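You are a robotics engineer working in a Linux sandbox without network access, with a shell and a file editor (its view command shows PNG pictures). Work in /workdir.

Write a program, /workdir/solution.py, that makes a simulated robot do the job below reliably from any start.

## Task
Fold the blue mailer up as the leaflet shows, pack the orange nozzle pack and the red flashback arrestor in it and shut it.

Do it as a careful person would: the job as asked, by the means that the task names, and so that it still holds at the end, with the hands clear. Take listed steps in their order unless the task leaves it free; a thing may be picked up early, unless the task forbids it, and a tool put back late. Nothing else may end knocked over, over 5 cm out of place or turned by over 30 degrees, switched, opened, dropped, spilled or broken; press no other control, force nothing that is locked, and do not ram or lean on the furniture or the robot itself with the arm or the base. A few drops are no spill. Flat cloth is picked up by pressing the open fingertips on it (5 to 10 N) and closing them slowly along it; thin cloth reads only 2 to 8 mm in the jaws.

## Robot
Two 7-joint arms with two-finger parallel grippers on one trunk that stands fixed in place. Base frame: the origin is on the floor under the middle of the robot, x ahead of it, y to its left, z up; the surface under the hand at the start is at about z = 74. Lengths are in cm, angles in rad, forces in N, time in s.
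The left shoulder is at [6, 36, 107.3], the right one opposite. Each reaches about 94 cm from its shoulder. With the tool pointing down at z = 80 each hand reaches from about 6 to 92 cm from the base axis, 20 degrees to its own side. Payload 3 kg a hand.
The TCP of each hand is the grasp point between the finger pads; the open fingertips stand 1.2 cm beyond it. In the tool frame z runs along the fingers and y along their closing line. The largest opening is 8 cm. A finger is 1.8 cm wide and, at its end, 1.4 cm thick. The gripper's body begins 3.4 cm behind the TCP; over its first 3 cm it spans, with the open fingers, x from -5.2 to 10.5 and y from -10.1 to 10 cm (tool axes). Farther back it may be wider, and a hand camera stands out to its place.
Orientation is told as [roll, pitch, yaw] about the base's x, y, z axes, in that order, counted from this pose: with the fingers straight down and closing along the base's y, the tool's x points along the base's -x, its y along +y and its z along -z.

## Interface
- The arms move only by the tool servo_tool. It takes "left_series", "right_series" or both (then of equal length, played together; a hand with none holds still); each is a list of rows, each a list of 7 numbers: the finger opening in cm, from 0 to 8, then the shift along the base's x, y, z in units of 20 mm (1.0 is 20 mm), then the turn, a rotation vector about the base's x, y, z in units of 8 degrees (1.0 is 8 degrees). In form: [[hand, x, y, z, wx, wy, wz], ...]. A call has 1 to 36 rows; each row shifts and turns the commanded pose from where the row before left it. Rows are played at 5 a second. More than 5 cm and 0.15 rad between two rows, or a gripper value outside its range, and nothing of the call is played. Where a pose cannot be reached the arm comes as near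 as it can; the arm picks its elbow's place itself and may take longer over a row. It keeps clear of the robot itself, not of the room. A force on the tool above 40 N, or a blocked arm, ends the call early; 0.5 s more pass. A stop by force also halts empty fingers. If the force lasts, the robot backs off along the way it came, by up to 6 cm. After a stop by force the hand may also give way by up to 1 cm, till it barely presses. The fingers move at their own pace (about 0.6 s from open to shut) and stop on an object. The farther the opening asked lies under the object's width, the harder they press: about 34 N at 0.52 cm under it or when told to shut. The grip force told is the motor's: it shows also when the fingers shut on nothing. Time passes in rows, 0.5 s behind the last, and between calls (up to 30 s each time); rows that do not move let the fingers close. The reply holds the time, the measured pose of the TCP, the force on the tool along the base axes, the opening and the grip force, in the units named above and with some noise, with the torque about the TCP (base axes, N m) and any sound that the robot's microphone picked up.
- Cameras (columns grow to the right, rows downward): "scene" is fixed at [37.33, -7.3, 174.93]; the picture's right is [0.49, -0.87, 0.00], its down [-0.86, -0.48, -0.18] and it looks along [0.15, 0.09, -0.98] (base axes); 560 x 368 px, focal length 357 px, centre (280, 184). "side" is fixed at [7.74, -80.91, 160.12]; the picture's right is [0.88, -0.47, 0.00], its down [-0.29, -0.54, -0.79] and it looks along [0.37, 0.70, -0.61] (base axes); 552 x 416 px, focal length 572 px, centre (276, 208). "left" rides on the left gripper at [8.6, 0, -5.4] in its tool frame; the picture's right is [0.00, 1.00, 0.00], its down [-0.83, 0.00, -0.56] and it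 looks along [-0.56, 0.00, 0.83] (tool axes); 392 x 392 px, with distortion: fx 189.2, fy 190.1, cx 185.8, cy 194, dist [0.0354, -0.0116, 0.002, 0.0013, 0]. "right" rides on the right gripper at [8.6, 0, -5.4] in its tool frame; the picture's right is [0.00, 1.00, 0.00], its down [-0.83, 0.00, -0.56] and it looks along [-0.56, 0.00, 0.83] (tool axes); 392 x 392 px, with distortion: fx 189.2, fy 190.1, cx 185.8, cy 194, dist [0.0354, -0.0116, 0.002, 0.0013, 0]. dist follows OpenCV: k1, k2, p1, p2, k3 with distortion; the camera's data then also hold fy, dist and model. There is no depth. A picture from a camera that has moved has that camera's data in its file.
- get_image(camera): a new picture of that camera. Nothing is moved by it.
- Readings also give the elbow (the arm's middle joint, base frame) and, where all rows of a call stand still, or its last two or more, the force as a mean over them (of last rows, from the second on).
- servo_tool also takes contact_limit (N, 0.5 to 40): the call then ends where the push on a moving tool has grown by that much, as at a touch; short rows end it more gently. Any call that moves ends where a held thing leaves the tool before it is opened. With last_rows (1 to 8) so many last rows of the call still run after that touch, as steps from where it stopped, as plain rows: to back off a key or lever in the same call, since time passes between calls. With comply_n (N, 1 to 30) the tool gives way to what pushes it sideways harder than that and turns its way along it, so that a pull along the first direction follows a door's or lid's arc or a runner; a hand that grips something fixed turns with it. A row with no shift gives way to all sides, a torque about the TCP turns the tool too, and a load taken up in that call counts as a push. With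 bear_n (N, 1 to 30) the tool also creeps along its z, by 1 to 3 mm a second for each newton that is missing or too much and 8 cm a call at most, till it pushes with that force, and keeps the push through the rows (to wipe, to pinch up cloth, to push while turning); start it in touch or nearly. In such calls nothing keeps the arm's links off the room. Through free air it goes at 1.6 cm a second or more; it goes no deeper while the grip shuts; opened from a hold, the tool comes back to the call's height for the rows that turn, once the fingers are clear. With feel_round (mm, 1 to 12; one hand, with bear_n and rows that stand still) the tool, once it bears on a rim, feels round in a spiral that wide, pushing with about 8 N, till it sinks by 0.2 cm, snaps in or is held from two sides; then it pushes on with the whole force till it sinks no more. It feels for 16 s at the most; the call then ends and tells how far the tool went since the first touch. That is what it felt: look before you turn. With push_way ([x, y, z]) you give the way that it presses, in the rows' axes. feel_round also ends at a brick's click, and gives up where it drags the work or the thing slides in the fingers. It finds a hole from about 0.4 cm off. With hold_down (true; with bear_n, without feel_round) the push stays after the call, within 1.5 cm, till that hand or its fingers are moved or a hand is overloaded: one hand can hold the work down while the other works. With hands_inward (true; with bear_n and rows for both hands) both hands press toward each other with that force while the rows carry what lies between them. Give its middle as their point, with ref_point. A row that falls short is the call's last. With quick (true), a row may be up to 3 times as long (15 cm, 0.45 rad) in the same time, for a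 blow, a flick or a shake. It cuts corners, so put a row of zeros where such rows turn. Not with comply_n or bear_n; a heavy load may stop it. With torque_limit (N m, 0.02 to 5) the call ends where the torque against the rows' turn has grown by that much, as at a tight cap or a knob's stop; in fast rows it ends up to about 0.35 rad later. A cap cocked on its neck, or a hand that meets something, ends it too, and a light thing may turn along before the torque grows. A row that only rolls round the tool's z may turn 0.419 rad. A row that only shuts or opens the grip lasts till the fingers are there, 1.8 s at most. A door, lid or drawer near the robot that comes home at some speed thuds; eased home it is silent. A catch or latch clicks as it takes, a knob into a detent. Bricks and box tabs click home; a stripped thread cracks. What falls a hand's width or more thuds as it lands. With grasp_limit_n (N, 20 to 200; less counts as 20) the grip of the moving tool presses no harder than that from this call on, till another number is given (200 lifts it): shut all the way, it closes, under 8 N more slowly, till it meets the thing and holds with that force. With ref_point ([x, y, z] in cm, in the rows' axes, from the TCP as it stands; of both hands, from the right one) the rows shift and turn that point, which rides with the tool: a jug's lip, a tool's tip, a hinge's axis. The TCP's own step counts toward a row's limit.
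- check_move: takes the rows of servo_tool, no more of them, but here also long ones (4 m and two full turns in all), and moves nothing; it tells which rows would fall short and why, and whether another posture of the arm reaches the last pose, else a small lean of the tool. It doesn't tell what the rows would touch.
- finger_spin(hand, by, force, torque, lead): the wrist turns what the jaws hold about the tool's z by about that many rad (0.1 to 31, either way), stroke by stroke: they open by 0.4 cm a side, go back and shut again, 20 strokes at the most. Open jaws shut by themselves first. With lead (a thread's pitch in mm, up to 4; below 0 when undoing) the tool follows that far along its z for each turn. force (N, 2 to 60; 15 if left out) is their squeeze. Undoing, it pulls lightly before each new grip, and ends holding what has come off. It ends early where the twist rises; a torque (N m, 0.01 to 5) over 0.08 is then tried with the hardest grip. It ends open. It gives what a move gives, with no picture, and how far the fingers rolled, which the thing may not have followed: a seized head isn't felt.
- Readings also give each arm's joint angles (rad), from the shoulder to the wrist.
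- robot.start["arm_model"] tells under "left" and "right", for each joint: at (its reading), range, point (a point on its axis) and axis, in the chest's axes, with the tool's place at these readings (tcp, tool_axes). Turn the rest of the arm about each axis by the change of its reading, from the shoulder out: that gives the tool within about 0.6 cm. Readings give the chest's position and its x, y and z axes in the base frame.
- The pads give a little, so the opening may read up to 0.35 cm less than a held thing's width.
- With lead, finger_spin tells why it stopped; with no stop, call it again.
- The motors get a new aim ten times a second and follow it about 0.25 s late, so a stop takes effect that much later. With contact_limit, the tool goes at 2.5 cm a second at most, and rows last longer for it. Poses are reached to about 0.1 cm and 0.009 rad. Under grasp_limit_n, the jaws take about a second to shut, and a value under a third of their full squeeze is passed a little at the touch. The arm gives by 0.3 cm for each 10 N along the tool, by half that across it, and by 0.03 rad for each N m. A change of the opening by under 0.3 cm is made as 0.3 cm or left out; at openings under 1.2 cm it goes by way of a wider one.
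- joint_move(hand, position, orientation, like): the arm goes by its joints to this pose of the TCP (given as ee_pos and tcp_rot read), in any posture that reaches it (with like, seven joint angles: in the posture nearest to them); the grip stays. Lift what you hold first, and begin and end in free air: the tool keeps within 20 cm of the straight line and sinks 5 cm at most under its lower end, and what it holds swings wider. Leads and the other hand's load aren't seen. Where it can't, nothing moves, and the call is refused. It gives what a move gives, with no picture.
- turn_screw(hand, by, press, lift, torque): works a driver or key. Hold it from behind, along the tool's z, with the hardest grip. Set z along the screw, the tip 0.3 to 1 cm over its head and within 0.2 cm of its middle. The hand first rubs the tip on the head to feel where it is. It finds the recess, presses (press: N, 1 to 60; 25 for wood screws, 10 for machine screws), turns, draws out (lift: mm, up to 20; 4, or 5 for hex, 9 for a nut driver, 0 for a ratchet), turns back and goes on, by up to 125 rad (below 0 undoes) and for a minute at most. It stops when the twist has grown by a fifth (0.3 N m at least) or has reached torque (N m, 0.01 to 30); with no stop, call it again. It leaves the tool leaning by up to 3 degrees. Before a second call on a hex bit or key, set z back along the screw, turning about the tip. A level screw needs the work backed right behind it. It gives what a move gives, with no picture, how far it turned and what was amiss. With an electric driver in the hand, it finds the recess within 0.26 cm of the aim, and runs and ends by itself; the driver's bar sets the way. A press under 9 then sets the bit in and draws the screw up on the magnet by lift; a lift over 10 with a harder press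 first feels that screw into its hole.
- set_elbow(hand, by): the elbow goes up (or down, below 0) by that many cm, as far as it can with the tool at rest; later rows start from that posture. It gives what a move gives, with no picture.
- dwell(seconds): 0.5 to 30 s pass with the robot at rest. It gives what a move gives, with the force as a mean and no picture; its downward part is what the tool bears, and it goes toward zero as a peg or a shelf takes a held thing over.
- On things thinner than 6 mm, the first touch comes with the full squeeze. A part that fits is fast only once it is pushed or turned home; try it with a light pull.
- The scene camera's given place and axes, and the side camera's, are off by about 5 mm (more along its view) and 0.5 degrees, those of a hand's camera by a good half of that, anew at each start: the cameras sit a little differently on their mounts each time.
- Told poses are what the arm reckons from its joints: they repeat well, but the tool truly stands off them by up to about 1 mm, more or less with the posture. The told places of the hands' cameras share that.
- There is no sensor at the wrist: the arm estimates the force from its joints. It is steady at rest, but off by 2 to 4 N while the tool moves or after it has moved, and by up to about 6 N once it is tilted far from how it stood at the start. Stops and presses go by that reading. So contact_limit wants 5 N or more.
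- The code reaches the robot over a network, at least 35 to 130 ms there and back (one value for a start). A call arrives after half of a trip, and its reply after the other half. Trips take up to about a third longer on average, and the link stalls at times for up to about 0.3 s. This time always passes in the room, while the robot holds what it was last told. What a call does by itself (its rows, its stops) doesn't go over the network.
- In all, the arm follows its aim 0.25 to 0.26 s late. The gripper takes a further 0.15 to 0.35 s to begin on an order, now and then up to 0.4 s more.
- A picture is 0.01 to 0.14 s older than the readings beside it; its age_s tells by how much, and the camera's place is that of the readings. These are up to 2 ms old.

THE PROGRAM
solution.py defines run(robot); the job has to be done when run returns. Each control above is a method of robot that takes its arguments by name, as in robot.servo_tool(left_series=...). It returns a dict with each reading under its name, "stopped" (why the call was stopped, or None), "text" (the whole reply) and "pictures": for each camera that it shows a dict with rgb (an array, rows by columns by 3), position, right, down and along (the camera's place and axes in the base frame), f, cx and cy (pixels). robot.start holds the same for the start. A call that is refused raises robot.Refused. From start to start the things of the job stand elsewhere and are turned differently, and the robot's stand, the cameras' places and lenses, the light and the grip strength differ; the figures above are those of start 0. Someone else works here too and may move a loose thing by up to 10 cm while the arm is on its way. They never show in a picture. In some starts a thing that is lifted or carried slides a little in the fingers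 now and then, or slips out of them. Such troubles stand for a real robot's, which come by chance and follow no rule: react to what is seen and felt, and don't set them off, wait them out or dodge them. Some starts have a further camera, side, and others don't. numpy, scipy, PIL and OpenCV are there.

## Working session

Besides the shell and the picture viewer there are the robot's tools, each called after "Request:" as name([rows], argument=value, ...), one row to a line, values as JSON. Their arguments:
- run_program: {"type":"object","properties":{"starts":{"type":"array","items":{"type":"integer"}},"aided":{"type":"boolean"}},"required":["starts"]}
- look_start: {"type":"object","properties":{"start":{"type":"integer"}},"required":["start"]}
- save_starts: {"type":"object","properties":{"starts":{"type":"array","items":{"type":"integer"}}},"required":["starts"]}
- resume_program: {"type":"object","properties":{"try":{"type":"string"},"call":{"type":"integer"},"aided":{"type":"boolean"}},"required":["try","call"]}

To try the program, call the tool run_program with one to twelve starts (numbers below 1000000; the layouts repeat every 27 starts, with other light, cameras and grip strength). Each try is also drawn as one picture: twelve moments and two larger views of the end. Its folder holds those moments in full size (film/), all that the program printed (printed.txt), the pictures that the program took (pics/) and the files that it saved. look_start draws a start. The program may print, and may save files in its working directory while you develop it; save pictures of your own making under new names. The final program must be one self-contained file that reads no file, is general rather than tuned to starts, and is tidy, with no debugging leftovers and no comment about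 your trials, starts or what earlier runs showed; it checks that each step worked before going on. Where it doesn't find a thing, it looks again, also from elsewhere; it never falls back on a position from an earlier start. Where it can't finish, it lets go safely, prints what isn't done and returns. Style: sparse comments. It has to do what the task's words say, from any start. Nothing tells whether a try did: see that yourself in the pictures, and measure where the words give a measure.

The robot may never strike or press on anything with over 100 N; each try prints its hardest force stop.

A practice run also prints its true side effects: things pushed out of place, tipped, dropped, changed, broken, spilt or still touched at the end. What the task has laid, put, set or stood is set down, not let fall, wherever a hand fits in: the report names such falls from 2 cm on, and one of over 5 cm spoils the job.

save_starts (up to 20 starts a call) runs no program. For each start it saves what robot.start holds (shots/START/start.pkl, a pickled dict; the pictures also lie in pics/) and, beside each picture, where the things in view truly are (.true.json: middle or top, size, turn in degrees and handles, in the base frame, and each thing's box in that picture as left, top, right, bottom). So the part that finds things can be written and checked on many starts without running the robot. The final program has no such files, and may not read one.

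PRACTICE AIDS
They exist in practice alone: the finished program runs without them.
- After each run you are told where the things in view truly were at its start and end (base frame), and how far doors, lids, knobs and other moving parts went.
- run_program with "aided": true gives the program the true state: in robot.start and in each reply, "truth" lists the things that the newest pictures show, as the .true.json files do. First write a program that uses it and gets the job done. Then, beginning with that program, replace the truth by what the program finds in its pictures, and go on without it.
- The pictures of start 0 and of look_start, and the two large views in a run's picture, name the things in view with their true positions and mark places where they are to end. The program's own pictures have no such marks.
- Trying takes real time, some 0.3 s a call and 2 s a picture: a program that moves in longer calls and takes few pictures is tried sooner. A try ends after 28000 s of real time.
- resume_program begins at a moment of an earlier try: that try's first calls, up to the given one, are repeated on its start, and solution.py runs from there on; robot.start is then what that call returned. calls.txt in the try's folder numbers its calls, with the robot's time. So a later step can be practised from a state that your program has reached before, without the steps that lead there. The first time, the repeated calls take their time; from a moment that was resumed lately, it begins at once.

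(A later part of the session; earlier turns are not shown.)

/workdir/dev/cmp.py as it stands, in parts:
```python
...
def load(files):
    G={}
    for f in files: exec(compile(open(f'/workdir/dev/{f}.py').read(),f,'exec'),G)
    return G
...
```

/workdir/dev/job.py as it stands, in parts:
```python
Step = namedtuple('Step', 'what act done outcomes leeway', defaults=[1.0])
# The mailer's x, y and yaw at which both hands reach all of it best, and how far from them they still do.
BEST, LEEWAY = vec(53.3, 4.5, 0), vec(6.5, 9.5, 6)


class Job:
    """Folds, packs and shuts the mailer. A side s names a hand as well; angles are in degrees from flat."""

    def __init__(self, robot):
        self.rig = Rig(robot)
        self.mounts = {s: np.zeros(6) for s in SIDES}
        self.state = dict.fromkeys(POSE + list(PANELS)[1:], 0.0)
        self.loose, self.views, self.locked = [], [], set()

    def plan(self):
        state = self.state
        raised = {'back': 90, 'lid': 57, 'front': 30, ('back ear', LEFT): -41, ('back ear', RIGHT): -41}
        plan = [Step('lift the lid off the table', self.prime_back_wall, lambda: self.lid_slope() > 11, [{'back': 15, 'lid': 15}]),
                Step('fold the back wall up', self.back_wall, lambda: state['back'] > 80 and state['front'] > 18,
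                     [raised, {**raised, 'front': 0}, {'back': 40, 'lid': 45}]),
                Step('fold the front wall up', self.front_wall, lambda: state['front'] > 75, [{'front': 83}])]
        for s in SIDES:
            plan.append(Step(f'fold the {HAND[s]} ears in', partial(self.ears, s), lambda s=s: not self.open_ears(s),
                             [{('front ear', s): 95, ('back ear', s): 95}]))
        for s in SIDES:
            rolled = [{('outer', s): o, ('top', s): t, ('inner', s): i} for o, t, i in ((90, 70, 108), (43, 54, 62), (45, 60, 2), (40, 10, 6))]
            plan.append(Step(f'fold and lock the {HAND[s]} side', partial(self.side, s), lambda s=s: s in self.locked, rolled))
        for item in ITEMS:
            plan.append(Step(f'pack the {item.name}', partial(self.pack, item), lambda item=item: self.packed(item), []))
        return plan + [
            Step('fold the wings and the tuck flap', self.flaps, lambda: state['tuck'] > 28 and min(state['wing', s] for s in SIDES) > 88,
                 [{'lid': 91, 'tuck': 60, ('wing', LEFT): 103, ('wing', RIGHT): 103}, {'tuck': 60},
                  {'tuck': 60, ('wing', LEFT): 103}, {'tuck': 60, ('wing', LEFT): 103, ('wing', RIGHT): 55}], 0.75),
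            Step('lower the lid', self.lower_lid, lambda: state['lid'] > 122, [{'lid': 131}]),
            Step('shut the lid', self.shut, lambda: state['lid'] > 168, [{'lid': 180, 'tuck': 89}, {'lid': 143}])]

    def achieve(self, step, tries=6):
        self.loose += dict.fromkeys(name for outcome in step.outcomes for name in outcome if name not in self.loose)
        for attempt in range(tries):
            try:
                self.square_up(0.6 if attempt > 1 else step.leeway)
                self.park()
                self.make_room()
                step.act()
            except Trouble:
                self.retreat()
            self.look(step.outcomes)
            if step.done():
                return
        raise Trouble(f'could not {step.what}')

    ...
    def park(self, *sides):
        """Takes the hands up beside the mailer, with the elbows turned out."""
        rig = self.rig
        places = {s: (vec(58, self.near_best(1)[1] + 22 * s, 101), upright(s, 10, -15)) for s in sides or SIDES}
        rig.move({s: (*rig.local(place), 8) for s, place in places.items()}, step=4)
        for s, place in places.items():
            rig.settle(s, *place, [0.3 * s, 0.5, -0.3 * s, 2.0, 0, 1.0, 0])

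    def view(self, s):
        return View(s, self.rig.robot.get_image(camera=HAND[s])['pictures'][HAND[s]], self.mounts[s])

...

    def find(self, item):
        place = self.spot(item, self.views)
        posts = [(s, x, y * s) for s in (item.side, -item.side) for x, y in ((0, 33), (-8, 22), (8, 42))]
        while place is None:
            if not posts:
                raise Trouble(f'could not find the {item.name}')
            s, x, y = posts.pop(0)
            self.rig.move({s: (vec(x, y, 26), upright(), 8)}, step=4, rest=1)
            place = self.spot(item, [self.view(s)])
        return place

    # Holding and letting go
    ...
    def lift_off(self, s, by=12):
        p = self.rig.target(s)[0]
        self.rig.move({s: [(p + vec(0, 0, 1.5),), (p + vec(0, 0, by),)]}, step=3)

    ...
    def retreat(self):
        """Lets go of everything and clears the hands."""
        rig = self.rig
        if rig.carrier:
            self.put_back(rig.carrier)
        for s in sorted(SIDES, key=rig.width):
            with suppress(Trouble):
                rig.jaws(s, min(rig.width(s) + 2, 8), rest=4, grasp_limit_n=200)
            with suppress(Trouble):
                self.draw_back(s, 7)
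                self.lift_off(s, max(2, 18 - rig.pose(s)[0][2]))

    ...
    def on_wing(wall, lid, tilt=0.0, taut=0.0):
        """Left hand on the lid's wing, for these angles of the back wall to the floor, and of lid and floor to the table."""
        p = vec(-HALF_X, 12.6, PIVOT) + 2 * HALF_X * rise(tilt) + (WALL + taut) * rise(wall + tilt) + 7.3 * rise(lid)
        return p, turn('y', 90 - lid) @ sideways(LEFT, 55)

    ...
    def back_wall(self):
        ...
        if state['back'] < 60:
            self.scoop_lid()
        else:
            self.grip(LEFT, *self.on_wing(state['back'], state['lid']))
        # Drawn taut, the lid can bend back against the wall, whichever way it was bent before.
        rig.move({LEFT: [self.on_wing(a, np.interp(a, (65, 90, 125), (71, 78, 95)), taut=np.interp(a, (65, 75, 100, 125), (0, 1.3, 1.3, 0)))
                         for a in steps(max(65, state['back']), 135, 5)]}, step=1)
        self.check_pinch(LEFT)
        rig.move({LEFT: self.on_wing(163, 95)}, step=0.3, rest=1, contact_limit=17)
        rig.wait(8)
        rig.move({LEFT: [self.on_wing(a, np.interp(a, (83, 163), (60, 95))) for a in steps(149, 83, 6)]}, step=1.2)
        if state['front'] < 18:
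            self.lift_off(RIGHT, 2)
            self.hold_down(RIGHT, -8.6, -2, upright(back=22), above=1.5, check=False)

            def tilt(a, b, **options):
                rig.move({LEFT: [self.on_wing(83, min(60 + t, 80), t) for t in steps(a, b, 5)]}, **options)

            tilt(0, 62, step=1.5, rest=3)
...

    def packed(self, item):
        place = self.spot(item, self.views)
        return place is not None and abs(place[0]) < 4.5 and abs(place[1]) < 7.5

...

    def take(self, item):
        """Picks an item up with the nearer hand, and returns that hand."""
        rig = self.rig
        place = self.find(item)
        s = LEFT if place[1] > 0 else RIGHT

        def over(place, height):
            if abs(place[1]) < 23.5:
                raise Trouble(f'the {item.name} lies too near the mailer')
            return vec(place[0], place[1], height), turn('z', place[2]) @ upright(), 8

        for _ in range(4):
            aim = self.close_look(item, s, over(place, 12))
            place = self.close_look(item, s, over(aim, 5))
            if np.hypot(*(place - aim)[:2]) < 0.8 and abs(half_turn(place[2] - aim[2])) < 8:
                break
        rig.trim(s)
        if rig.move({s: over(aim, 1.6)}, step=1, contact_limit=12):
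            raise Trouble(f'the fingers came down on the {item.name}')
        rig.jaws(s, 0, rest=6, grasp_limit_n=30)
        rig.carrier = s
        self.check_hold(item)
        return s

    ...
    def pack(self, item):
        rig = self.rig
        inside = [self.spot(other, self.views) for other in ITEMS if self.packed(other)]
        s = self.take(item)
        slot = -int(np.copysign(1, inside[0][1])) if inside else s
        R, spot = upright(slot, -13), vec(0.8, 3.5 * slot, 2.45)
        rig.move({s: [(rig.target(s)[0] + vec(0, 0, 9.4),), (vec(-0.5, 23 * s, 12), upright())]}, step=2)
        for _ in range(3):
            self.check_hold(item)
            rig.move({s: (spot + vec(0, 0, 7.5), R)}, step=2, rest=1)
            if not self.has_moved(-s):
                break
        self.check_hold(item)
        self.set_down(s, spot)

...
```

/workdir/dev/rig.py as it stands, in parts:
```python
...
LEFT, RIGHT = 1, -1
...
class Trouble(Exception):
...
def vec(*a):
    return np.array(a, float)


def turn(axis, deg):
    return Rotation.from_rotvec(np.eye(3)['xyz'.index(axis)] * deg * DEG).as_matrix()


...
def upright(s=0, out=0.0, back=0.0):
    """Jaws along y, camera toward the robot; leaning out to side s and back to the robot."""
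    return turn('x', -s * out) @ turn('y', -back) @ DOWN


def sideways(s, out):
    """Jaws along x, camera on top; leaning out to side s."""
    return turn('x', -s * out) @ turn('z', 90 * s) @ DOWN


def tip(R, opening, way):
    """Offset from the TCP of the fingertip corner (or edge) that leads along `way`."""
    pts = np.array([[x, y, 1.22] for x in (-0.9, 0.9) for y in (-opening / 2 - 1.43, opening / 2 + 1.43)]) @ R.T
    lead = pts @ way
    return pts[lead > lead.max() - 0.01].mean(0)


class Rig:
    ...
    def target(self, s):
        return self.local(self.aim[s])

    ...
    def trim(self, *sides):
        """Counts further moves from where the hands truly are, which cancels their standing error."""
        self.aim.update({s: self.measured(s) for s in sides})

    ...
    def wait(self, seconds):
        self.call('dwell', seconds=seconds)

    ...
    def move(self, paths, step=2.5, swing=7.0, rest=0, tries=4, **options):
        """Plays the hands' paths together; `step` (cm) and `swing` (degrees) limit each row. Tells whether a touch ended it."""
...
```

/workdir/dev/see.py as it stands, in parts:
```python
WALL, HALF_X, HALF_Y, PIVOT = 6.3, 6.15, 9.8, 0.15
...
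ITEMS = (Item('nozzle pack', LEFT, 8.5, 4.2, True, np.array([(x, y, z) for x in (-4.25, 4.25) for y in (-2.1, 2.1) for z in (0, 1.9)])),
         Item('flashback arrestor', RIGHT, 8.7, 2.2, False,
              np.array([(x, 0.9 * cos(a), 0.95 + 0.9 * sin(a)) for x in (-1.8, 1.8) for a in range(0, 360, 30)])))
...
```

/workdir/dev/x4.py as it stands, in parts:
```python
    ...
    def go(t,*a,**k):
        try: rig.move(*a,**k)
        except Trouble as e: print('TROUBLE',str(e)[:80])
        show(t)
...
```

```bash
cd /workdir; cat dev/see.py
```

```text
WALL, HALF_X, HALF_Y, PIVOT = 6.3, 6.15, 9.8, 0.15
LID, LID_Y = 11.9, 8.7
LID_HINGE = vec(HALF_X, 0, PIVOT + WALL)
POSE = ['x', 'y', 'yaw']
STRIDE = {'x': 0.3, 'y': 0.3, 'yaw': 1.0}
EARS = [(name, s) for s in SIDES for name in ('front ear', 'back ear')]

# `shape` holds the corners of an item's coloured part, as it lies along x.
Item = namedtuple('Item', 'name side length width orange shape')
ITEMS = (Item('nozzle pack', LEFT, 8.5, 4.2, True, np.array([(x, y, z) for x in (-4.25, 4.25) for y in (-2.1, 2.1) for z in (0, 1.9)])),
         Item('flashback arrestor', RIGHT, 8.7, 2.2, False,
              np.array([(x, 0.9 * cos(a), 0.95 + 0.9 * sin(a)) for x in (-1.8, 1.8) for a in range(0, 360, 30)])))


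class Panel:
    """A convex piece of the flat blank; x points to the lid, y to the left, and folds count upward."""

    def __init__(self, parent, hinge, axis, outline):
        self.parent, self.hinge, self.axis = parent, vec(*hinge, 0), vec(*axis, 0)
        self.corners = np.array([(x, y, 0.0) for x, y in outline])
        self.edges = np.roll(self.corners, -1, 0) - self.corners
        normals = np.cross(self.edges, [0, 0, 1]) / np.linalg.norm(self.edges, axis=1)[:, None]
        self.normals = normals * np.sign(normals[0] @ (self.corners[0] - self.corners.mean(0)))
        self.reach = (self.normals * self.corners).sum(1)

    def covers(self, points):
        return (points @ self.normals.T <= self.reach).all(1)


def blank():
    def band(*half):
        return list(half) + [(x, -y) for x, y in half[::-1]]

    panels = {'floor': Panel(None, (0, 0), (0, 0), band((-HALF_X, HALF_Y), (HALF_X, HALF_Y))),
              'front': Panel('floor', (-HALF_X, 0), (0, 1), band((-12.45, 9.5), (-HALF_X, 9.5))),
              'back': Panel('floor', (HALF_X, 0), (0, -1), band((HALF_X, 9.5), (12.45, 9.5))),
              'lid': Panel('back', (12.45, 0), (0, -1), band((12.45, LID_Y), (24.35, LID_Y))),
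              'tuck': Panel('lid', (24.35, 0), (0, -1), band((24.35, 8.3), (28.6, 8.25), (29.6, 7.55), (30.05, 6.6)))}
    ear = [(6.45, 9.5), (6.45, 14.7), (6.9, 15.25), (10.7, 15.25), (12.1, 12.55), (12.2, 9.5)]
    for s in SIDES:
        for name, parent, outline in (
                ('front ear', 'front', [(-x, y) for x, y in ear]),
                ('back ear', 'back', ear),
                ('outer', 'floor', [(-6.25, HALF_Y), (-6.25, 16.1), (6.25, 16.1), (6.25, HALF_Y)]),
                ('top', ('outer', s), [(-5.9, 16.1), (-5.9, 16.8), (5.9, 16.8), (5.9, 16.1)]),
                ('inner', ('top', s), [(-5.9, 16.8), (-5.6, 22.95), (5.6, 22.95), (5.9, 16.8)]),
                ('wing', 'lid', [(12.8, LID_Y), (13.1, 10.2), (14.75, 12.2), (17.6, 14.1), (21.85, 14.15), (23.8, LID_Y)])):
            panels[name, s] = Panel(parent, (0, s * outline[0][1]), (s, 0), [(x, s * y) for x, y in outline])
    return panels


PANELS = blank()


def rim_points():
    """Points along the panels' outlines: panel number, place, outward direction, and whether the edge is a cut one."""
    rows = []
    for i, panel in enumerate(PANELS.values()):
        for corner, edge, out in zip(panel.corners, panel.edges, panel.normals):
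            length = np.linalg.norm(edge)
            for along in steps(0.45, length - 0.45, 0.6) if length > 1.2 else ():
                p = corner + edge * along / length
                cut = not any(other.covers((p + 0.1 * out)[None])[0] for other in PANELS.values())
                tab = abs(p[1]) > 22.9 and 1.9 < abs(p[0]) < 4.5
                if not tab:
                    rows.append((i, p, out, cut))
    return [np.array(column) for column in zip(*rows)]


RIM_PANEL, RIM, RIM_OUT, RIM_CUT = rim_points()


def frames(state):
    """Rotation and shift of each panel into the base frame. The lid's angle is its angle to the table."""
    out = {'floor': (turn('z', state['yaw']), vec(state['x'], state['y'], TABLE + PIVOT))}
    angles = [state[k] - (state['back'] if k == 'lid' else 0) for k in PANELS if k != 'floor']
    folds = Rotation.from_rotvec([p.axis * a * DEG for p, a in zip(list(PANELS.values())[1:], angles)]).as_matrix()
    for (name, panel), Q in zip(list(PANELS.items())[1:], folds):
        R, t = out[panel.parent]
        out[name] = R @ Q, t + R @ (panel.hinge - Q @ panel.hinge)
    return tuple(np.array(column) for column in zip(*out.values()))


def depths(placed, eye, points):
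    """For each panel, the distance from the eye to its faces along the rays through the points."""
    rays = (points - eye) / np.linalg.norm(points - eye, axis=1)[:, None]
    nearest = np.full((len(PANELS), len(rays)), np.inf)
    for row, panel, R, t in zip(nearest, PANELS.values(), *placed):
        start, way = (eye - t) @ R, rays @ R
        for face in (-PIVOT, PIVOT):
            far = (face - start[2]) / (way[:, 2] + 1e-12)
            hit = (far > 0) & (far < row) & panel.covers(start + far[:, None] * way)
            row[hit] = far[hit]
    return nearest


class View:
    """A hand camera's picture; `mount` corrects the camera's told place (cm) and turn (degrees) in its own axes."""

    FINGER = np.array([(210, 122), (126, 46), (70, 46), (70, 110), (124, 175), (210, 175)])

    def __init__(self, side, picture, mount):
        self.side, self.told = side, picture
        self.K = np.array([[picture['f'], 0, picture['cx']], [0, picture.get('fy', picture['f']), picture['cy']], [0, 0, 1]])
        self.dist = np.array(picture.get('dist', np.zeros(5)), float)
        self.remount(mount)
        self.rgb = cv2.GaussianBlur(np.asarray(picture['rgb'], np.float32), (0, 0), 0.6)
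        r, g, b = np.moveaxis(self.rgb, 2, 0)
        self.blue = (b - r) / (b + r + 12)
        self.tone = b - 0.8 * r
        self.free = np.zeros(r.shape, np.uint8)
        self.free[3:364, 3:-3] = 1
        for s in SIDES:
            cv2.fillPoly(self.free, [np.int32(self.FINGER * (s, 1) + self.K[:2, 2])], 0)
        self.evidence = np.clip((self.blue - 0.15) * 10, -1, 1) * self.free
        ground = cv2.morphologyEx(np.ascontiguousarray(r), cv2.MORPH_OPEN, np.ones((7, 7)))
        self.pale = cv2.GaussianBlur((r - ground) / (ground + 25), (0, 0), 0.6) * self.free

    def remount(self, mount):
        axes = np.array([self.told[k] for k in ('right', 'down', 'along')], float).T
        self.eye = np.array(self.told['position']) + axes @ mount[:3]
        self.axes = axes @ Rotation.from_rotvec(mount[3:] * DEG).as_matrix()

    def project(self, points):
        p = (points - self.eye) @ self.axes
        x, y = np.moveaxis(np.clip(p[..., :2] / np.maximum(p[..., 2:], 0.1), -5, 5), -1, 0)
        k1, k2, p1, p2, k3 = self.dist
        r2 = np.minimum(x * x + y * y, 2.5)
        grow = 1 + r2 * (k1 + r2 * (k2 + r2 * k3))
        x, y = x * grow + 2 * p1 * x * y + p2 * (r2 + 2 * x * x), y * grow + p1 * (r2 + 2 * y * y) + 2 * p2 * x * y
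        return np.stack([x, y], -1) * np.diag(self.K)[:2] + self.K[:2, 2]

    @staticmethod
    def sample(image, pixels):
        return map_coordinates(image, [pixels[..., 1], pixels[..., 0]], order=1, output=float)

    def silhouette(self, placed):
        mask = np.zeros(self.free.shape, np.uint8)
        for panel, R, t in zip(PANELS.values(), *placed):
            cv2.fillConvexPoly(mask, np.int32(self.project(panel.corners @ R.T + t) * 4), 1, shift=2)
        return mask

    def rim(self, placed, among=True):
        """Rim points where blue should end against the room, and rim points where a pale cut edge should show on blue.

        Both come as panel numbers, places in the panels, pixels and outward ways in the picture."""
        i = np.flatnonzero(np.ones(len(RIM), bool) & among)
        panel, cut = RIM_PANEL[i], RIM_CUT[i]
        R, t = placed[0][panel], placed[1][panel]
        p, out, normal = np.einsum('nij,nj->ni', R, RIM[i]) + t, np.einsum('nij,nj->ni', R, RIM_OUT[i]), R[:, :, 2]
        far = np.linalg.norm(p - self.eye, axis=1)
        ray = (p - self.eye) / far[:, None]
        facing, grazing = (normal * ray).sum(1, keepdims=True), (out * ray).sum(1, keepdims=True)
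        across = np.sign(facing) * (facing * out - grazing * normal) / np.hypot(facing, grazing)
        shift = np.where(cut[:, None], -PIVOT * np.sign(facing) * normal, PIVOT * across)
        inside, at_rim, outside = (depths(placed, self.eye, p + shift + way * across) for way in (-0.3, 0.06, 0.4))
        own = panel, np.arange(len(i))
        at_rim[own] = outside[own] = np.inf
        beyond = np.minimum(at_rim, outside).min(0)
        in_front = np.where(cut, inside[own] < inside.min(0) + 0.01, np.abs(inside.min(0) - far) < 2) & np.isfinite(inside.min(0))
        ends = in_front & np.isinf(beyond) & (np.abs(facing[:, 0]) > 0.08)
        lines = cut & (grazing[:, 0] < -0.25) & np.isfinite(beyond) & (np.minimum(beyond, inside.min(0)) > far - 0.7)
        pixel = self.project(p)
        along = self.project(p + 0.1 * np.cross(normal, out)) - pixel
        way = along[:, ::-1] * (1, -1) / (np.linalg.norm(along, axis=1, keepdims=True) + 1e-9)
        way *= np.sign((way * (self.project(p + 0.1 * across) - pixel)).sum(1, keepdims=True))
        free = self.sample(self.free, pixel) > 0.99
        return [(panel[k], (RIM[i] + np.einsum('nji,nj->ni', R, off))[k], self.project(p + off)[k], way[k])
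                for k, off in ((ends & free, shift), (lines & free, 0 * shift))]

    def marks(self, placed, span, among=True):
        """For both kinds of rim point: panel, place in it, the pixel within `span` where it is seen, way, and how clearly (0 to 1)."""
        at = np.arange(-span - 2, span + 2.1, 0.25)
        for kind, (panel, local, pixel, way) in enumerate(self.rim(placed, among)):
            line = pixel[:, None] + way[:, None] * at[:, None]
            if kind == 0:
                tone, blue = self.sample(self.tone, line), self.sample(self.blue, line)
                strength = tone[:, 4:-12] - tone[:, 12:-4]
                clear = np.clip((blue[:, :-16] - 0.12) * 10, 0, 1) * np.clip((blue[:, :-16] - blue[:, 12:-4] - 0.05) * 6, 0, 1)
                clear *= (strength > 3) & (self.sample(self.free, line[:, 16:]) > 0.99)
            else:
                strength = self.sample(self.pale, line[:, 8:-8])
                clear = np.clip(4 * strength - 0.4, 0, 1)
            peak = np.zeros(strength.shape, bool)
            peak[:, 1:-1] = (strength[:, 1:-1] >= strength[:, :-2]) & (strength[:, 1:-1] > strength[:, 2:])
            merit = peak * clear * (1 - 0.5 * np.abs(at[8:-8]) / span)
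            n, j = np.arange(len(pixel)), np.clip(merit.argmax(1), 1, strength.shape[1] - 2)
            a, b, c = strength[n, j - 1], strength[n, j], strength[n, j + 1]
            offset = at[8 + j] + 0.125 * np.clip((c - a) / (2 * b - a - c + 1e-6), -1, 1)
            yield panel, local, pixel + offset[:, None] * way, way, (peak * clear)[n, j]

    def footprint(self, rays):
        """Middle, direction (degrees) and area of the patch that these rays span at an item's height."""
        patch = self.eye[:2] + rays[:, :2] * (TABLE + 1 - self.eye[2]) / rays[:, 2:]
        m = cv2.moments(cv2.convexHull(np.ascontiguousarray(patch, np.float32)))
        area = m['m00'] + 1e-6
        return vec(m['m10'] / area, m['m01'] / area, np.arctan2(2 * m['mu11'], m['mu20'] - m['mu02']) / 2 / DEG), area

    def sightings(self, item):
        """Patches that may be the item, each as its misfit in size and its x, y and direction (degrees) in the base frame."""
        r, g, b = np.moveaxis(self.rgb + 6, 2, 0)
        red, yellow = np.log(r / g), np.log(g / b)
        wood = (red > 0.05) & (yellow > 0.05) & (r > 40)
        if not wood.any():
            return
        red, yellow = red - np.median(red[wood]), yellow - np.median(yellow[wood])
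        vivid = (red > 0.22) & (r > 35) & (self.free > 0)
        gap = max(5, int(220 / (self.eye[2] - TABLE)))
        count, labels = cv2.connectedComponents(cv2.dilate(vivid.astype(np.uint8), np.ones((gap, gap))))
        for label in range(1, count):
            blob = vivid & (labels == label)
            if blob.sum() < 15 or (np.median(yellow[blob] / red[blob]) > 0.2) != item.orange:
                continue
            hull = cv2.convexHull(np.argwhere(blob)[:, ::-1].astype(np.float32))
            rays = np.insert(cv2.undistortPoints(hull, self.K, self.dist)[:, 0], 2, 1, axis=1) @ self.axes.T
            if rays[:, 2].max() > -0.3:
                continue
            seen, area = self.footprint(rays)
            place = seen.copy()
            for _ in range(6):
                model, full = self.footprint(item.shape @ turn('z', place[2]).T + vec(*place[:2], TABLE) - self.eye)
                place += vec(*(seen - model)[:2], 0.6 * half_turn(seen[2] - model[2]))
            if 0.4 < area / full < 1.7:
                yield abs(np.log(area / full)), place


def agreement(views, state):
    """Blue pixels inside the mailer's silhouette, less the other pixels in it."""
    placed = frames(state)
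    return sum(float(view.evidence[view.silhouette(placed) > 0].sum()) for view in views)


def climb(views, state, names, sizes=(4, 2, 1, 0.5)):
    """Pattern search for the best silhouette."""
    best = agreement(views, state)
    for size in sizes:
        better = True
        while better:
            better = False
            for name in names:
                for way in (1, -1):
                    while True:
                        trial = {**state, name: state[name] + way * size * STRIDE.get(name, 2.5)}
                        score = agreement(views, trial)
                        if score < best + 3:
                            break
                        state, best, better = trial, score, True
    return state, best


def swing(views, state, name, angles):
    """The angle of one flap at which its rim is seen best."""
    near = [name] if name == 'front' else [name, ('outer', name[1])]
    among = np.isin(RIM_PANEL, [list(PANELS).index(n) for n in near])
    scores = [sum((mark[-1] - 0.15).sum() for view in views for mark in view.marks(frames({**state, name: a}), 1.5, among))
              for a in angles]
    return angles[int(np.argmax(scores))]


def refine(views, state, names, mounts=None):
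    """Fits the named values, and the cameras' mounts if given, to the blue edges. Also returns the share of edges that fit."""
    start = np.array([state[n] for n in names] + [v for s in mounts or () for v in mounts[s]])
    spread = np.array([6 * STRIDE.get(n, 1.5) for n in names] + [0.3] * (len(start) - len(names)))

    def unpack(x):
        if mounts:
            mounts.update(zip(mounts, x[len(names):].reshape(-1, 6)))
            for view in views:
                view.remount(mounts[view.side])
        return {**state, **dict(zip(names, x))}

    x = start.copy()
    for span in (5, 4, 3, 2, 1.5, 1.5):
        placed = frames(unpack(x))
        marks = [(view, *mark) for view in views for mark in view.marks(placed, span)]

        def misses(x):
            R, t = frames(unpack(x))
            return np.concatenate([((view.project(np.einsum('nij,nj->ni', R[k], local) + t[k]) - pixel) * way).sum(1)
                                   for view, k, local, pixel, way, _ in marks])

        clear = np.concatenate([mark[-1] for mark in marks])
        miss = misses(x)
        slope = np.array([(misses(x + step) - miss) / 0.01 for step in 0.01 * np.eye(len(x))]).T
        step = np.zeros(len(x))
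        for _ in range(4):
            weight = clear / (1 + ((miss + slope @ step) / (0.25 * span)) ** 2) / 0.6 ** 2
            step = np.linalg.solve(slope.T * weight @ slope + np.diag(spread ** -2.0), (start - x) / spread ** 2 - slope.T @ (weight * miss))
        x = x + step
    return unpack(x), float(((clear > 0.3) & (np.abs(misses(x)) < 1)).sum() / max(len(clear), 60))


def locate(views, guesses, loose):
    """Fits the mailer's place and its loose flaps, starting from the best of the guesses."""
    ears = [name for name in loose if name in EARS]
    names = POSE + [name for name in loose if name not in EARS]
    fits = []
    for guess in guesses:
        shifted = ({**guess, 'x': guess['x'] + dx, 'y': guess['y'] + dy} for dx in steps(-12, 12, 3) for dy in steps(-15, 15, 3))
        state, score = climb(views, max(shifted, key=lambda state: agreement(views, state)), names)
        fits.append((state, score - 2 * sum(abs(state[name] - guess[name]) for name in names[3:])))
    state, _ = refine(views, max(fits, key=lambda fit: fit[1])[0], names)
    if 'front' in loose and state['front'] > 55:
        state['front'] = swing(views, state, 'front', steps(54, 110, 2))
    for name in ears:
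        state[name] = swing(views, state, name, steps(-50, 121, 3))
    return refine(views, state, names + ears)
```

```bash
cd /workdir; sed -n 318,390p dev/job.py; cat dev/sum.sh; cat dev/s2.sh; ls runs | tail -20
```

```text
        rig.wait(8)
        rig.move({RIGHT: [at(a) for a in steps(150, 70, 8)] + [(at(70)[0] + vec(-1, -3, 6),)]}, step=1.2)
        self.lift_off(LEFT)

    # Ears

    def open_ears(self, s):
        return [end for end, name in ((-1, 'front ear'), (1, 'back ear')) if self.state[name, s] < 84]

    @staticmethod
    def on_ear(s, end, a):
        """One finger behind the front (end -1) or back (end 1) ear at its angle a; from 90 on, the other backs the wall."""
        R = sideways(s, np.interp(a, (-20, 40), (66, 60)))
        r = np.interp(a, (0, 20, 90, 130), (5.75, 4.4, 3.8, 3.0))
        wall = HALF_X + np.interp(a, (90, 150), (0.4 if end < 0 else 0.2, 0.1))
        pad = wall - r * sin(a) + 0.15 * cos(a) + 1.43 * np.interp(a, (80, 110), (1, 0))
        backing = wall + np.interp(a, (90, 150), (0.9, 0.15))
        opening = np.interp(a, (50, 80), (0, 1)) * max(backing - pad, 0)
        y = 9.5 + r * cos(a) + 0.15 * sin(a) - np.interp(a, (0, 20), (1.1, 0))
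        return vec(end * (pad + opening / 2), s * (y + 1.51), np.interp(a, (-20, 40), (3.7, 3.3))), R, opening

    def ears(self, s):
        rig = self.rig
        self.hold_down(-s, 0, -s * 19, sideways(-s, 30))
        for end in self.open_ears(s):
            at = partial(self.on_ear, s, end)
            first = -46 if end > 0 else -10
            p, R, _ = at(first)
            p = p + vec(end, 0, 0)
            rig.move({s: [(p + vec(0, 7 * s, 8), R, 0), (p + vec(0, 3.5 * s, 1.5),), (p,)]}, step=3, rest=1)
            rig.trim(s)
            rig.move({s: [at(a) for a in (*steps(first, 80, 10), 80, 80, *steps(80, 165, 10))]}, step=0.6, rest=2)
            rig.wait(3)
            p = at(80)[0]
            rig.move({s: [at(a) for a in steps(165, 80, 10)] + [(p + vec(0, 3 * s, 0),), (p + vec(0, 8 * s, 2.5),)]}, step=1)
        self.lift_off(-s)

    # Side walls

    @staticmethod
    def on_side(outer, curl, along):
        """(y, z) of a point on the inner wall's underside, for the outer wall's angle and the inner wall's angle to it."""
        p = vec(HALF_Y, 0, PIVOT) + WALL * rise(outer) + 0.7 * rise(outer + curl / 2) + along * rise(outer + curl)
        return (p + 0.15 * rise(outer + curl - 90))[::2]

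    @staticmethod
    def finger_at(s, point, out, across, opening=0.0):
        """Pose that puts the spot `across` outward from the middle of the fingers' end at the (y, z) of side s."""
        R = upright(s, out)
        return vec(0, s * point[0], point[1]) - R @ vec(0, s * across, 1.22), R, opening

    def backed(self, s, curl):
        """The inner finger on the inner wall, the outer finger behind the outer wall."""
        out = np.interp(curl, (90, 170), (33, 0))
        point = self.on_side(92, curl, 3)
        opening = (HALF_Y + np.interp(curl, (55, 69, 90), (3.2, 1.5, 0.1)) - point[0]) / cos(out)
        return self.finger_at(s, point, out, -opening / 2, opening)

    def astride(self, s, opening, out=0.0, z=2.9):
        return self.finger_at(s, (HALF_Y + 0.17, z), out, opening / 2, opening)

    def raise_side(self, s):
        """The other hand tips the mailer, so that a finger fits under side s; that finger raises it and starts to curl it."""
        rig = self.rig
        held, edge = rig.target(-s), vec(0, -s * HALF_Y, 0)

        def tipped(a):
            return edge + turn('x', s * a) @ (held[0] - edge), turn('x', s * a) @ held[1]

        def under(outer, curl=None):
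            point = self.on_side(outer, curl or 0.4 * outer - 3, np.interp(outer, (8, 40), (5.5, 3)))
            return self.finger_at(s, point, 33, -1.43)

#!/bin/bash
for d in /workdir/runs/$1*; do echo "#### ${d##*/}"; awk '/^== end/{print; next} /^==/{st=$2; n=0; next} /^   look/{n++; if(n>1) print "step",st,"look",n,$0; if($3<0.62) print "LOW",st,$0} /TROUBLE|REFUSED|NOTE|square_up/{ if($0!~/click, click/ && $0!~/slide_away.*changed by as much/) print "step",st,$0}' $d/marks.txt | cut -c1-165 | head -${2:-14}; done
#!/bin/bash
for d in /workdir/runs/$1*; do echo "#### ${d##*/}"; awk -v a="^== $2 " '$0~a{p=1} p' $d/marks.txt | grep -E "$3" | sed 's/stopped in row/STOP/; s/the force on the tool //; s/(the readings.*stop)//; s/; the commanded pose is now the measured one//; s/; the commanded.*line//' | cut -c1-150 | head -${4:-25}; done
060_start145
060_start147
060_start148
060_start150
060_start151
061_start152
061_start153
061_start154
061_start155
061_start156
061_start157
061_start158
061_start160
062_start161
062_start162
062_start163
062_start164
062_start165
062_start166
063_start165
```

```bash
cd /workdir; for d in runs/061* runs/062*; do echo "## $d"; awk '/^== 1 /{p=1} /^== 2 /{p=0} p' $d/marks.txt | grep -E "back_wall|look|TROUBLE" | grep -E "B=1[3-9]|look|TROUBLE|NOTE" | cut -c1-140 | head -8; done
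```

```text
## runs/061_start152
[51] back_wall:760 B=137 Lid=-44 lBe=-4 lW=-3
[52] back_wall:763 lF28 B=162 Lid=-68 lBe=-79 rBe=-79
   look:587 share 0.79 n2 1.8s x+0.06 y-0.07 yaw-0.81 B90(91) Lid57(57) F26(28) lBe-50(-45) rBe-50(-45)
## runs/061_start153
[70] back_wall:760 B=136 Lid=-42 lW=-2
[71] back_wall:763 B=159 Lid=-65 lBe=-72 rBe=-72
   look:587 share 0.86 n2 2.1s x+0.09 y+0.01 yaw-0.21 B89(90) Lid58(58) F30(31) lBe-46(-42)
## runs/061_start154
[64] back_wall:760 B=136 Lid=-43 lW=-3
[65] back_wall:763 lF31 B=162 Lid=-69 lBe=-79 rBe=-79
   look:587 share 0.94 n2 1.7s x+0.21 y-0.10 yaw+0.05 B91(91) Lid56(56) F27(28)
## runs/061_start155
[64] back_wall:760 B=135 Lid=-40 lW=-1
[65] back_wall:763 B=158 Lid=-62 lBe=-68 rBe=-68
   look:587 share 0.94 n2 1.8s x-0.06 y+0.05 yaw-0.28 B89(89) Lid58(58) F31(32)
## runs/061_start156
[64] back_wall:760 B=135 Lid=-41 lW=-1
[65] back_wall:763 B=161 Lid=-67 lBe=-78 rBe=-78
   look:587 share 0.90 n2 1.9s x+0.11 y+0.01 yaw-0.27 B91(91) Lid56(57) F28(28)
## runs/061_start157
[53] back_wall:760 B=135 Lid=-41 lW=-2
[54] back_wall:763 B=161 Lid=-67 lBe=-78 rBe=-78
   look:587 share 0.93 n2 1.9s x+0.06 y-0.01 yaw-0.09 B91(90) Lid56(56) F28(29)
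## runs/061_start158
[79] back_wall:760 B=134 Lid=-42 lW=-3
[80] back_wall:763 lF28 B=161 Lid=-69 lBe=-77 rBe=-77
[82] back_wall:765 NOTE stopped in row 3 (right hand): the force on the tool passed its limit at 40 N (the readings are from after the stop)
   look:587 share 0.92 n2 2.0s x-0.06 y+0.12 yaw-0.32 B91(90) Lid56(55) F27(27) lBe-47(-45)
## runs/061_start160
[68] back_wall:760 B=137 Lid=-43 lBe=-3 lW=-2
[69] back_wall:763 B=161 Lid=-66 lBe=-77 rBe=-77
   look:587 share 0.95 n2 1.9s x+0.02 y+0.00 yaw+0.27 B90(90) Lid56(56) F29(29)
## runs/062_start161
[51] back_wall:760 B=135 Lid=-41 lW=-2
[52] back_wall:763 NOTE stopped in row 10 (left hand): the force on the tool changed by as much as was asked; the commanded pose now lies on
   look:587 share 0.93 n2 2.3s x+0.01 y-0.12 yaw-0.04 B79(79) Lid47(47) F27(27)
[79] back_wall:760 B=133 Lid=-38
[80] back_wall:763 NOTE stopped in row 12 (left hand): the force on the tool changed by as much as was asked; the commanded pose now lies on
   look:587 share 0.92 n2 2.1s x+0.14 y-0.09 yaw+0.00 B82(82) Lid56(55) F27(27)
## runs/062_start162
[53] back_wall:760 B=136 Lid=-43 lBe=-3 lW=-2
[54] back_wall:763 NOTE stopped in row 9 (left hand): the force on the tool changed by as much as was asked; the commanded pose now lies on 
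   look:587 share 0.92 n2 2.2s x-0.06 y+0.03 yaw-0.02 B78(78) Lid45(45) F28(28)
[81] back_wall:760 B=133 Lid=-38
[82] back_wall:763 NOTE stopped in row 8 (left hand): the force on the tool changed by as much as was asked; the commanded pose now lies on 
   look:587 share 0.92 n2 2.2s x-0.04 y+0.04 yaw-0.05 B79(78) Lid53(53) F27(28)
   look:587 share 0.91 n2 1.0s x-0.00 y+0.07 yaw-0.73 B75(75) Lid50(49) F28(28)
[112] back_wall:760 B=134 Lid=-38
## runs/062_start163
[34] back_wall:760 B=137 Lid=-43 lBe=-4 lW=-2
[35] back_wall:763 B=161 Lid=-65 lBe=-76 rBe=-76
   look:587 share 0.94 n2 2.2s x-0.06 y-0.03 yaw-0.19 B91(91) Lid59(59) F30(30)
## runs/062_start164
[66] back_wall:760 B=135 Lid=-40 lW=-1
[67] back_wall:763 B=161 Lid=-66 lBe=-77 rBe=-77
   look:587 share 0.90 n2 2.3s x-0.13 y-0.01 yaw+0.19 B91(90) Lid56(57) F29(30)
## runs/062_start165
TROUBLE check_pinch:656 the fingers have no flat hold on the card
   look:587 share 0.91 n2 2.1s x+0.09 y-0.07 yaw+0.83 B38(39) Lid54(53) F1(1)
[82] back_wall:760 B=130 Lid=-34
[83] back_wall:763 B=153 Lid=-57 lBe=-51
   look:587 share 0.93 n2 2.1s x+0.16 y-0.05 yaw+0.86 B87(86) Lid58(57) F32(33)
## runs/062_start166
[55] back_wall:760 NOTE stopped in row 15 (left hand): the force on the tool passed its limit at 45 N (the readings are from after the stop)
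TROUBLE back_wall:760 stopped in row 15 (left hand): the force on the tool passed its limit at 45 N (the readings are from after the stop); 
   look:587 share 0.95 n2 2.1s x+0.00 y-0.04 yaw-0.26 B37(36) Lid52(52) F2(1)
[76] back_wall:760 B=132 Lid=-35
[77] back_wall:763 NOTE stopped in row 10 (left hand): the force on the tool changed by as much as was asked; the commanded pose now lies on
   look:587 share 0.93 n2 2.3s x-0.04 y-0.02 yaw+0.02 B77(76) Lid46(45) F29(30)
   look:587 share 0.93 n2 1.1s x+0.01 y-0.07 yaw-0.33 B75(74) Lid44(43) F30(30)
[115] back_wall:760 B=133 Lid=-37
```

```bash
cd /workdir; for d in runs/060* runs/061*; do echo "## $d"; grep -E "   packed" $d/marks.txt | awk '{$1=""; print}' | sed 's/nozzle pack/P/; s/flashback arrestor/A/' | uniq | tr '\n' ' ' | cut -c1-330; echo; grep -oE "(ora|red)\[[^]]*\] y-?[0-9]*" $d/marks.txt | awk '/^ora/{a=$0} /^red/{b=$0} END{print "   true",a,b}'; done
```

```text
## runs/060_start140

   true ora[ 6.1 32.6  0.8] y-95 red[ 10.  -36.    0.9] y137
## runs/060_start142
 P [0.98 3.07 2.19]  A [ 0.75 -4.17 -4.34]  P [1.06 3.04 3.16]  A [ 0.91 -4.17 -4.04]  P [ 0.34 3.77 -2.95]  A [ 0.38 -3.57 2.48]  A [ -0.33 -3.64 -20.05] 

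   true ora[0.  3.5 1.1] y-178 red[ 0.3 -3.8  1.2] y-1
## runs/060_start144
 P [1.41 4.43 2.7 ]  A [ 0.6 -4.03 2.46]  P [1.29 4.44 3.55]  A [ 0.6 -4.03 2.46]  P [0.83 4.42 3.3 ]  A [ 0.09 -4.06 -6.32]  A [ -0.34 -3.6 -31.77] 

   true ora[0.2 3.9 1.1] y5 red[-0.4 -3.7  1.2] y-176
## runs/060_start145
 P [1.25 4.49 1.56]  A [ 0.9 -4.25 -10.53]  P [1.26 4.52 2.83]  A [ 0.9 -4.25 -10.53]  P [0.87 4.48 1.36]  A [ 0.41 -4.21 -5.14]  A [ -0.07 -3.65 -13.12] 

   true ora[0.2 3.8 1.1] y5 red[-0.2 -3.8  1.2] y-178
## runs/060_start147
 P [0.99 3.18 1.88]  A [ 0.97 -4.41 -6.65]  P [1.04 3.17 2.69]  A [ 0.97 -4.41 -6.65]  P [0.67 3.13 4.6 ]  A [ 0.42 -4.38 -5.87]  A [ -0.11 -3.91 -15.71] 

   true ora[0.3 3.7 1.1] y-177 red[-0.2 -4.   1.2] y-179
## runs/060_start148
 P [ 1.18 4.33 -0.27]  A [ 1.05 -4.45 -6.36]  P [1.13 4.32 0.02]  A [ 1.05 -4.45 -6.36]  P [ 0.9 4.29 -0.27]  A [ 0.75 -3.7 0.7 ]  A [ -0.08 -3.73 -18.68] 

   true ora[0.3 3.9 1.1] y1 red[ 0.9 -3.9  1.2] y0
## runs/060_start150
 P [ 1.19 3.42 -0.3 ]  A [ 0.81 -4.33 -5.64]  P [ 1.17 3.39 -1.07]  A [ 0.81 -4.33 -5.64]  P [0.85 3.25 4.13]  A [ 0.44 -3.95 2.65]  A [ -0.21 -3.88 -19.04] 

   true ora[0.4 3.8 1.1] y-177 red[-0.4 -4.1  1.2] y-180
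## runs/060_start151
 P [ 1.37 4.26 -3.24]  A [ 0.82 -4.07 -7.47]  P [ 1.35 4.32 -1.46]  A [ 0.88 -4.1 -10.64]  P [ 0.74 4.25 -0.47]  A [ 0.69 -4.27 -10.19]  A [ -0.09 -3.87 -46.57] 

   true ora[0.7 3.7 1.1] y-3 red[ 0.7 -3.8  1.1] y-2
## runs/061_start152
 P [1.47 3.4 1.62]  A [ 1.5 -4.35 -5.19]  P [1.5 3.38 0.18]  A [ 1.5 -4.35 -5.19]  P [1.02 3.3 9.18]  A [ 1.15 -4.21 -1. ] 

   true ora[0.7 3.8 1.1] y-173 red[ 0.9 -4.   1.2] y-4
## runs/061_start153
 P [ 1.63 4.1 -2.18]  A [ 0.81 -4.26 -1.86]  P [ 1.64 4.16 -0.96]  A [ 0.81 -4.26 -1.86]  P [ 1.3 3.94 -1.08]  A [ 0.35 -4.46 -3.63]  A [ -0.15 -3.61 -20.48] 

   true ora[0.8 3.8 1.1] y-2 red[ 0.6 -3.8  1.2] y0
## runs/061_start154
 P [1.09 3.19 0.62]  A [ 1.03 -4.31 -6.01]  P [1.11 3.26 0.46]  A [ 1. -4.3 -7.28]  P [0.68 3.22 1.12]  A [ 0.7 -4.36 -8.25]  P [-0.7 3.09 11.93]  A [ -0.3 -3.81 -25.88] 

   true ora[0.5 3.6 1.1] y180 red[-0.5 -4.   1.2] y176
## runs/061_start155
 P [0.98 4.44 0.88]  A [ 0.93 -4.23 -12.27]  P [1.02 4.37 0.94]  A [ 0.93 -4.23 -12.27]  P [ 1. 4.52 -2.03]  A [ 0.53 -3.5 1.55]  A [ -0.26 -3.65 -32.33] 

   true ora[0.7 4.  1.1] y1 red[ 0.7 -3.8  1.1] y-1
## runs/061_start156
 P [ 1.04 3.31 -0.04]  A [ 0.84 -3.7 4.44]  P [1.15 3.25 1.39]  A [ 0.84 -3.7 4.44]  P [ 0.17 3.99 -0.53]  A [ 0.24 -4.33 -12.11]  P [-1.07 3.31 27.48]  A [ -0.26 -3.83 -10.4 ] 

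   true ora[-0.1  3.8  1.1] y-175 red[ 0.4 -3.8  1.2] y2
## runs/061_start157
 P [ 1.11 3.22 -0.95]  A [ 0.86 -4.5 -1.75]  P [ 1.06 3.26 -1.79]  A [ 0.91 -4.45 -4.75]  P [0.64 3.23 3.44]  A [ 0.37 -3.66 -2.09]  A [ -0.37 -3.77 -19.34] 

   true ora[0.4 3.7 1.1] y180 red[ 0.3 -4.2  1.2] y-4
## runs/061_start158
 P [1.32 4.33 2.27]  A [ 0.89 -4.5 -14.8 ]  P [1.32 4.33 2.42]  A [ 0.89 -4.5 -14.8 ]  P [0.87 4.33 3.38]  A [ 0.67 -4.43 -5.74]  A [ -0.18 -3.75 -26.19] 

   true ora[0.7 3.9 1.1] y0 red[-0.4 -3.9  1.2] y177
## runs/061_start160
 P [1.3 4.11 2.26]  A [ 0.99 -4.35 -3.49]  P [1.24 4.11 3.69]  A [ 0.99 -4.35 -3.49]  P [ 0.88 4.13 -1.14]  A [ 0.32 -4.35 -2.42]  A [ -0.06 -3.69 -22.49] 

   true ora[0.2 3.8 1.1] y3 red[ 0.6 -3.9  1.2] y1
```

```bash
cd /workdir; cp dev/job.py dev/job_063.py; python3 - <<'E'
import re
p='dev/job.py'; s=open(p).read()
def rep(a,b):
    global s
    assert s.count(a)==1,(s.count(a),a)
    s=s.replace(a,b)
rep("""        rig.move({LEFT: self.on_wing(163, 95)}, step=0.3, rest=1, contact_limit=17)
        rig.wait(8)
""","""        with suppress(Trouble):
            rig.move({LEFT: self.on_wing(163, 95)}, step=0.3, rest=1)
        rig.wait(8)
        self.overbends += 1
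""")
rep("""        self.loose, self.views, self.locked = [], [], set()
""","""        self.loose, self.views, self.locked = [], [], set()
        self.overbends = 0
""")
rep("""                Step('fold the back wall up', self.back_wall, lambda: state['back'] > 80 and state['front'] > 18,
""","""                Step('fold the back wall up', self.back_wall, lambda: state['back'] > 90 - 2 * self.overbends and state['front'] > 18,
""")
rep("def achieve(self, step, tries=6):","def achieve(self, step, tries=7):")
rep("""    def find(self, item):
        place = self.spot(item, self.views)
        posts = [(s, x, y * s) for s in (item.side, -item.side) for x, y in ((0, 33), (-8, 22), (8, 42))]
        while place is None:
            if not posts:
                raise Trouble(f'could not find the {item.name}')
            s, x, y = posts.pop(0)
            self.rig.move({s: (vec(x, y, 26), upright(), 8)}, step=4, rest=1)
            place = self.spot(item, [self.view(s)])
        return place
""","""    def search(self, first):
        \"\"\"The last views, then new ones: into the mailer, and over the table on either side of it.\"\"\"
        yield self.views
        yield from map(self.views_from, (2, 1))
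        for s in (first, -first):
            for x, y in ((0, 33), (-8, 22), (8, 42)):
                self.rig.move({s: (vec(x, y * s, 26), upright(), 8)}, step=4, rest=1)
                yield [self.view(s)]

    def find(self, item):
        for self.views in self.search(item.side):
            place = self.spot(item, self.views)
            if place is not None:
                self.park()
                return place
        raise Trouble(f'could not find the {item.name}')
""")
a=s.index("    def packed(self, item):"); b=s.index("    def take(self, item):")
s=s[:a]+'''    @staticmethod
    def inside(place):
        return place is not None and abs(place[0]) < HALF_X and abs(place[1]) < HALF_Y

    @staticmethod
    def span(item, place):
        """How far the item reaches from its middle along x and y."""
        return np.abs(turn('z', place[2])[:2, :2]) @ (item.length / 2, item.width / 2)

    def packed(self, item):
        """Whether the item lies in the mailer, clear of where the tuck flap and the wings go."""
        place = self.spot(item, self.views)
        if not self.inside(place):
            return False
        span = self.span(item, place)
        return place[0] - span[0] > -5.1 and abs(place[1]) + span[1] < 7.7

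    def make_room(self):
        """Slides items away that lie where the hands have to work."""
        for item in ITEMS:
            place = self.spot(item, self.views)
            if place is None or self.inside(place) or not -17 < place[0] < 24:
                continue
            if abs(place[1]) < (24.5 if len(self.locked) == 2 else 26.5 + self.span(item, place)[1]):
                self.slide(item, place)

    def close_look(self, item, s, pose):
        self.rig.move({s: pose}, step=4, rest=1)
        self.views = [self.view(s)]
        place = self.spot(item, self.views)
        if place is None:
            raise Trouble(f'lost sight of the {item.name}')
        return place

    def slide(self, item, place):
        """Drags an item by its top: off the walls if it lies in the mailer, else away from the mailer."""
        rig = self.rig
        s = LEFT if place[1] > 0 else RIGHT
        x, y, _ = place = self.close_look(item, s, (vec(place[0] - 3, place[1], 20), upright(), 8))
        if self.inside(place):
            R, p = upright(s, -13), vec(min(x, SLOT[0]), np.clip(y, -7.2, 7.2), 0)
            shift = vec(SLOT[0] - x, s * min(SLOT[1], 6.8 - self.span(item, place)[1]) - y, 0)
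        else:
            R, p = sideways(s, np.interp(abs(y), (13, 18), (45, 25))), vec(x, s * max(abs(y) - 0.3, 11.3), 0)
            shift = vec(0, 34 * s - y, 0)
        p -= tip(R, 0, vec(0, 0, -1)) * (0.5, 0.5, 1) if self.inside(place) else tip(R, 0, vec(0, 0, -1))
        rig.move({s: [(p + vec(0, 0, 17), R, 0), (p + vec(0, 0, 5),)]}, step=3, rest=1)
        rig.move({s: (p + vec(0, 0, 0.8),)}, step=0.3, contact_limit=6)
        rig.move({s: (rig.target(s)[0] + shift,)}, step=0.8, bear_n=6, push_way=[0, 0, -1])
        rig.trim(s)
        self.lift_off(s)
        self.close_look(item, s, (vec(x - 3, y, 20) + shift, upright(), 8))
        self.park(s)

'''+s[b:]
rep("""    def take(self, item):
        \"\"\"Picks an item up with the nearer hand, and returns that hand.\"\"\"
        rig = self.rig
        place = self.find(item)
""","""    def take(self, item, place):
        \"\"\"Picks an item up with the nearer hand, and returns that hand.\"\"\"
        rig = self.rig
""")
rep("""        inside = [self.spot(other, self.views) for other in ITEMS if self.packed(other)]
        s = self.take(item)
        slot = -int(np.copysign(1, inside[0][1])) if inside else s
        R, spot = upright(slot, -13), vec(0.8, 3.5 * slot, 2.45)
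""","""        taken = [self.spot(other, self.views)[1] for other in ITEMS if self.packed(other)]
        place = self.find(item)
        if self.inside(place):
            self.slide(item, place)
            return
        s = self.take(item, place)
        slot = -int(np.copysign(1, taken[0])) if taken else s
        R, spot = upright(slot, -13), SLOT * (1, slot, 1)
""")
rep("""BEST, LEEWAY = vec(53.3, 4.5, 0), vec(6.5, 9.5, 6)
""","""BEST, LEEWAY = vec(53.3, 4.5, 0), vec(6.5, 9.5, 6)

# Where a hand lets an item go in the mailer's left half.
SLOT = vec(0.8, 3.5, 2.45)
""")
open(p,'w').write(s)
E
grep -n "def slide" -A22 dev/job.py | head -5; python3 - <<'E'
import pickle,glob
for d in sorted(glob.glob('/workdir/runs/061*')):
    print(d,[(s['step'],s['call']) for s in pickle.load(open(d+'/states.pkl','rb'))])
E
```

```text
504:    def slide(self, item, place):
505-        """Drags an item by its top: off the walls if it lies in the mailer, else away from the mailer."""
506-        rig = self.rig
507-        s = LEFT if place[1] > 0 else RIGHT
508-        x, y, _ = place = self.close_look(item, s, (vec(place[0] - 3, place[1], 20), upright(), 8))
/workdir/runs/061_start152 [(0, 6), (1, 40), (2, 68), (3, 84), (4, 103), (5, 122), (6, 153), (7, 184), (8, 202), (9, 220), (10, 264), (11, 278), (12, 294)]
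/workdir/runs/061_start153 [(0, 6), (1, 59), (2, 87), (3, 103), (4, 122), (5, 141), (6, 175), (7, 205), (8, 227), (9, 245), (10, 286), (11, 297), (12, 313)]
/workdir/runs/061_start154 [(0, 6), (1, 53), (2, 81), (3, 97), (4, 116), (5, 135), (6, 166), (7, 197), (8, 215), (9, 233), (10, 287), (11, 298), (12, 314)]
/workdir/runs/061_start155 [(0, 6), (1, 53), (2, 81), (3, 97), (4, 116), (5, 135), (6, 165), (7, 199), (8, 217), (9, 235), (10, 276), (11, 287), (12, 303)]
/workdir/runs/061_start156 [(0, 6), (1, 53), (2, 81), (3, 97), (4, 116), (5, 135), (6, 166), (7, 197), (8, 215), (9, 233), (10, 274), (11, 285), (12, 304)]
/workdir/runs/061_start157 [(0, 6), (1, 42), (2, 70), (3, 86), (4, 105), (5, 124), (6, 155), (7, 186), (8, 204), (9, 222), (10, 276), (11, 287), (12, 303)]
/workdir/runs/061_start158 [(0, 6), (1, 68), (2, 98), (3, 114), (4, 146), (5, 165), (6, 198), (7, 229), (8, 247), (9, 265), (10, 306), (11, 317), (12, 333)]
/workdir/runs/061_start160 [(0, 6), (1, 57), (2, 85), (3, 101), (4, 120), (5, 139), (6, 173), (7, 203), (8, 221), (9, 239), (10, 280), (11, 291), (12, 307)]
```

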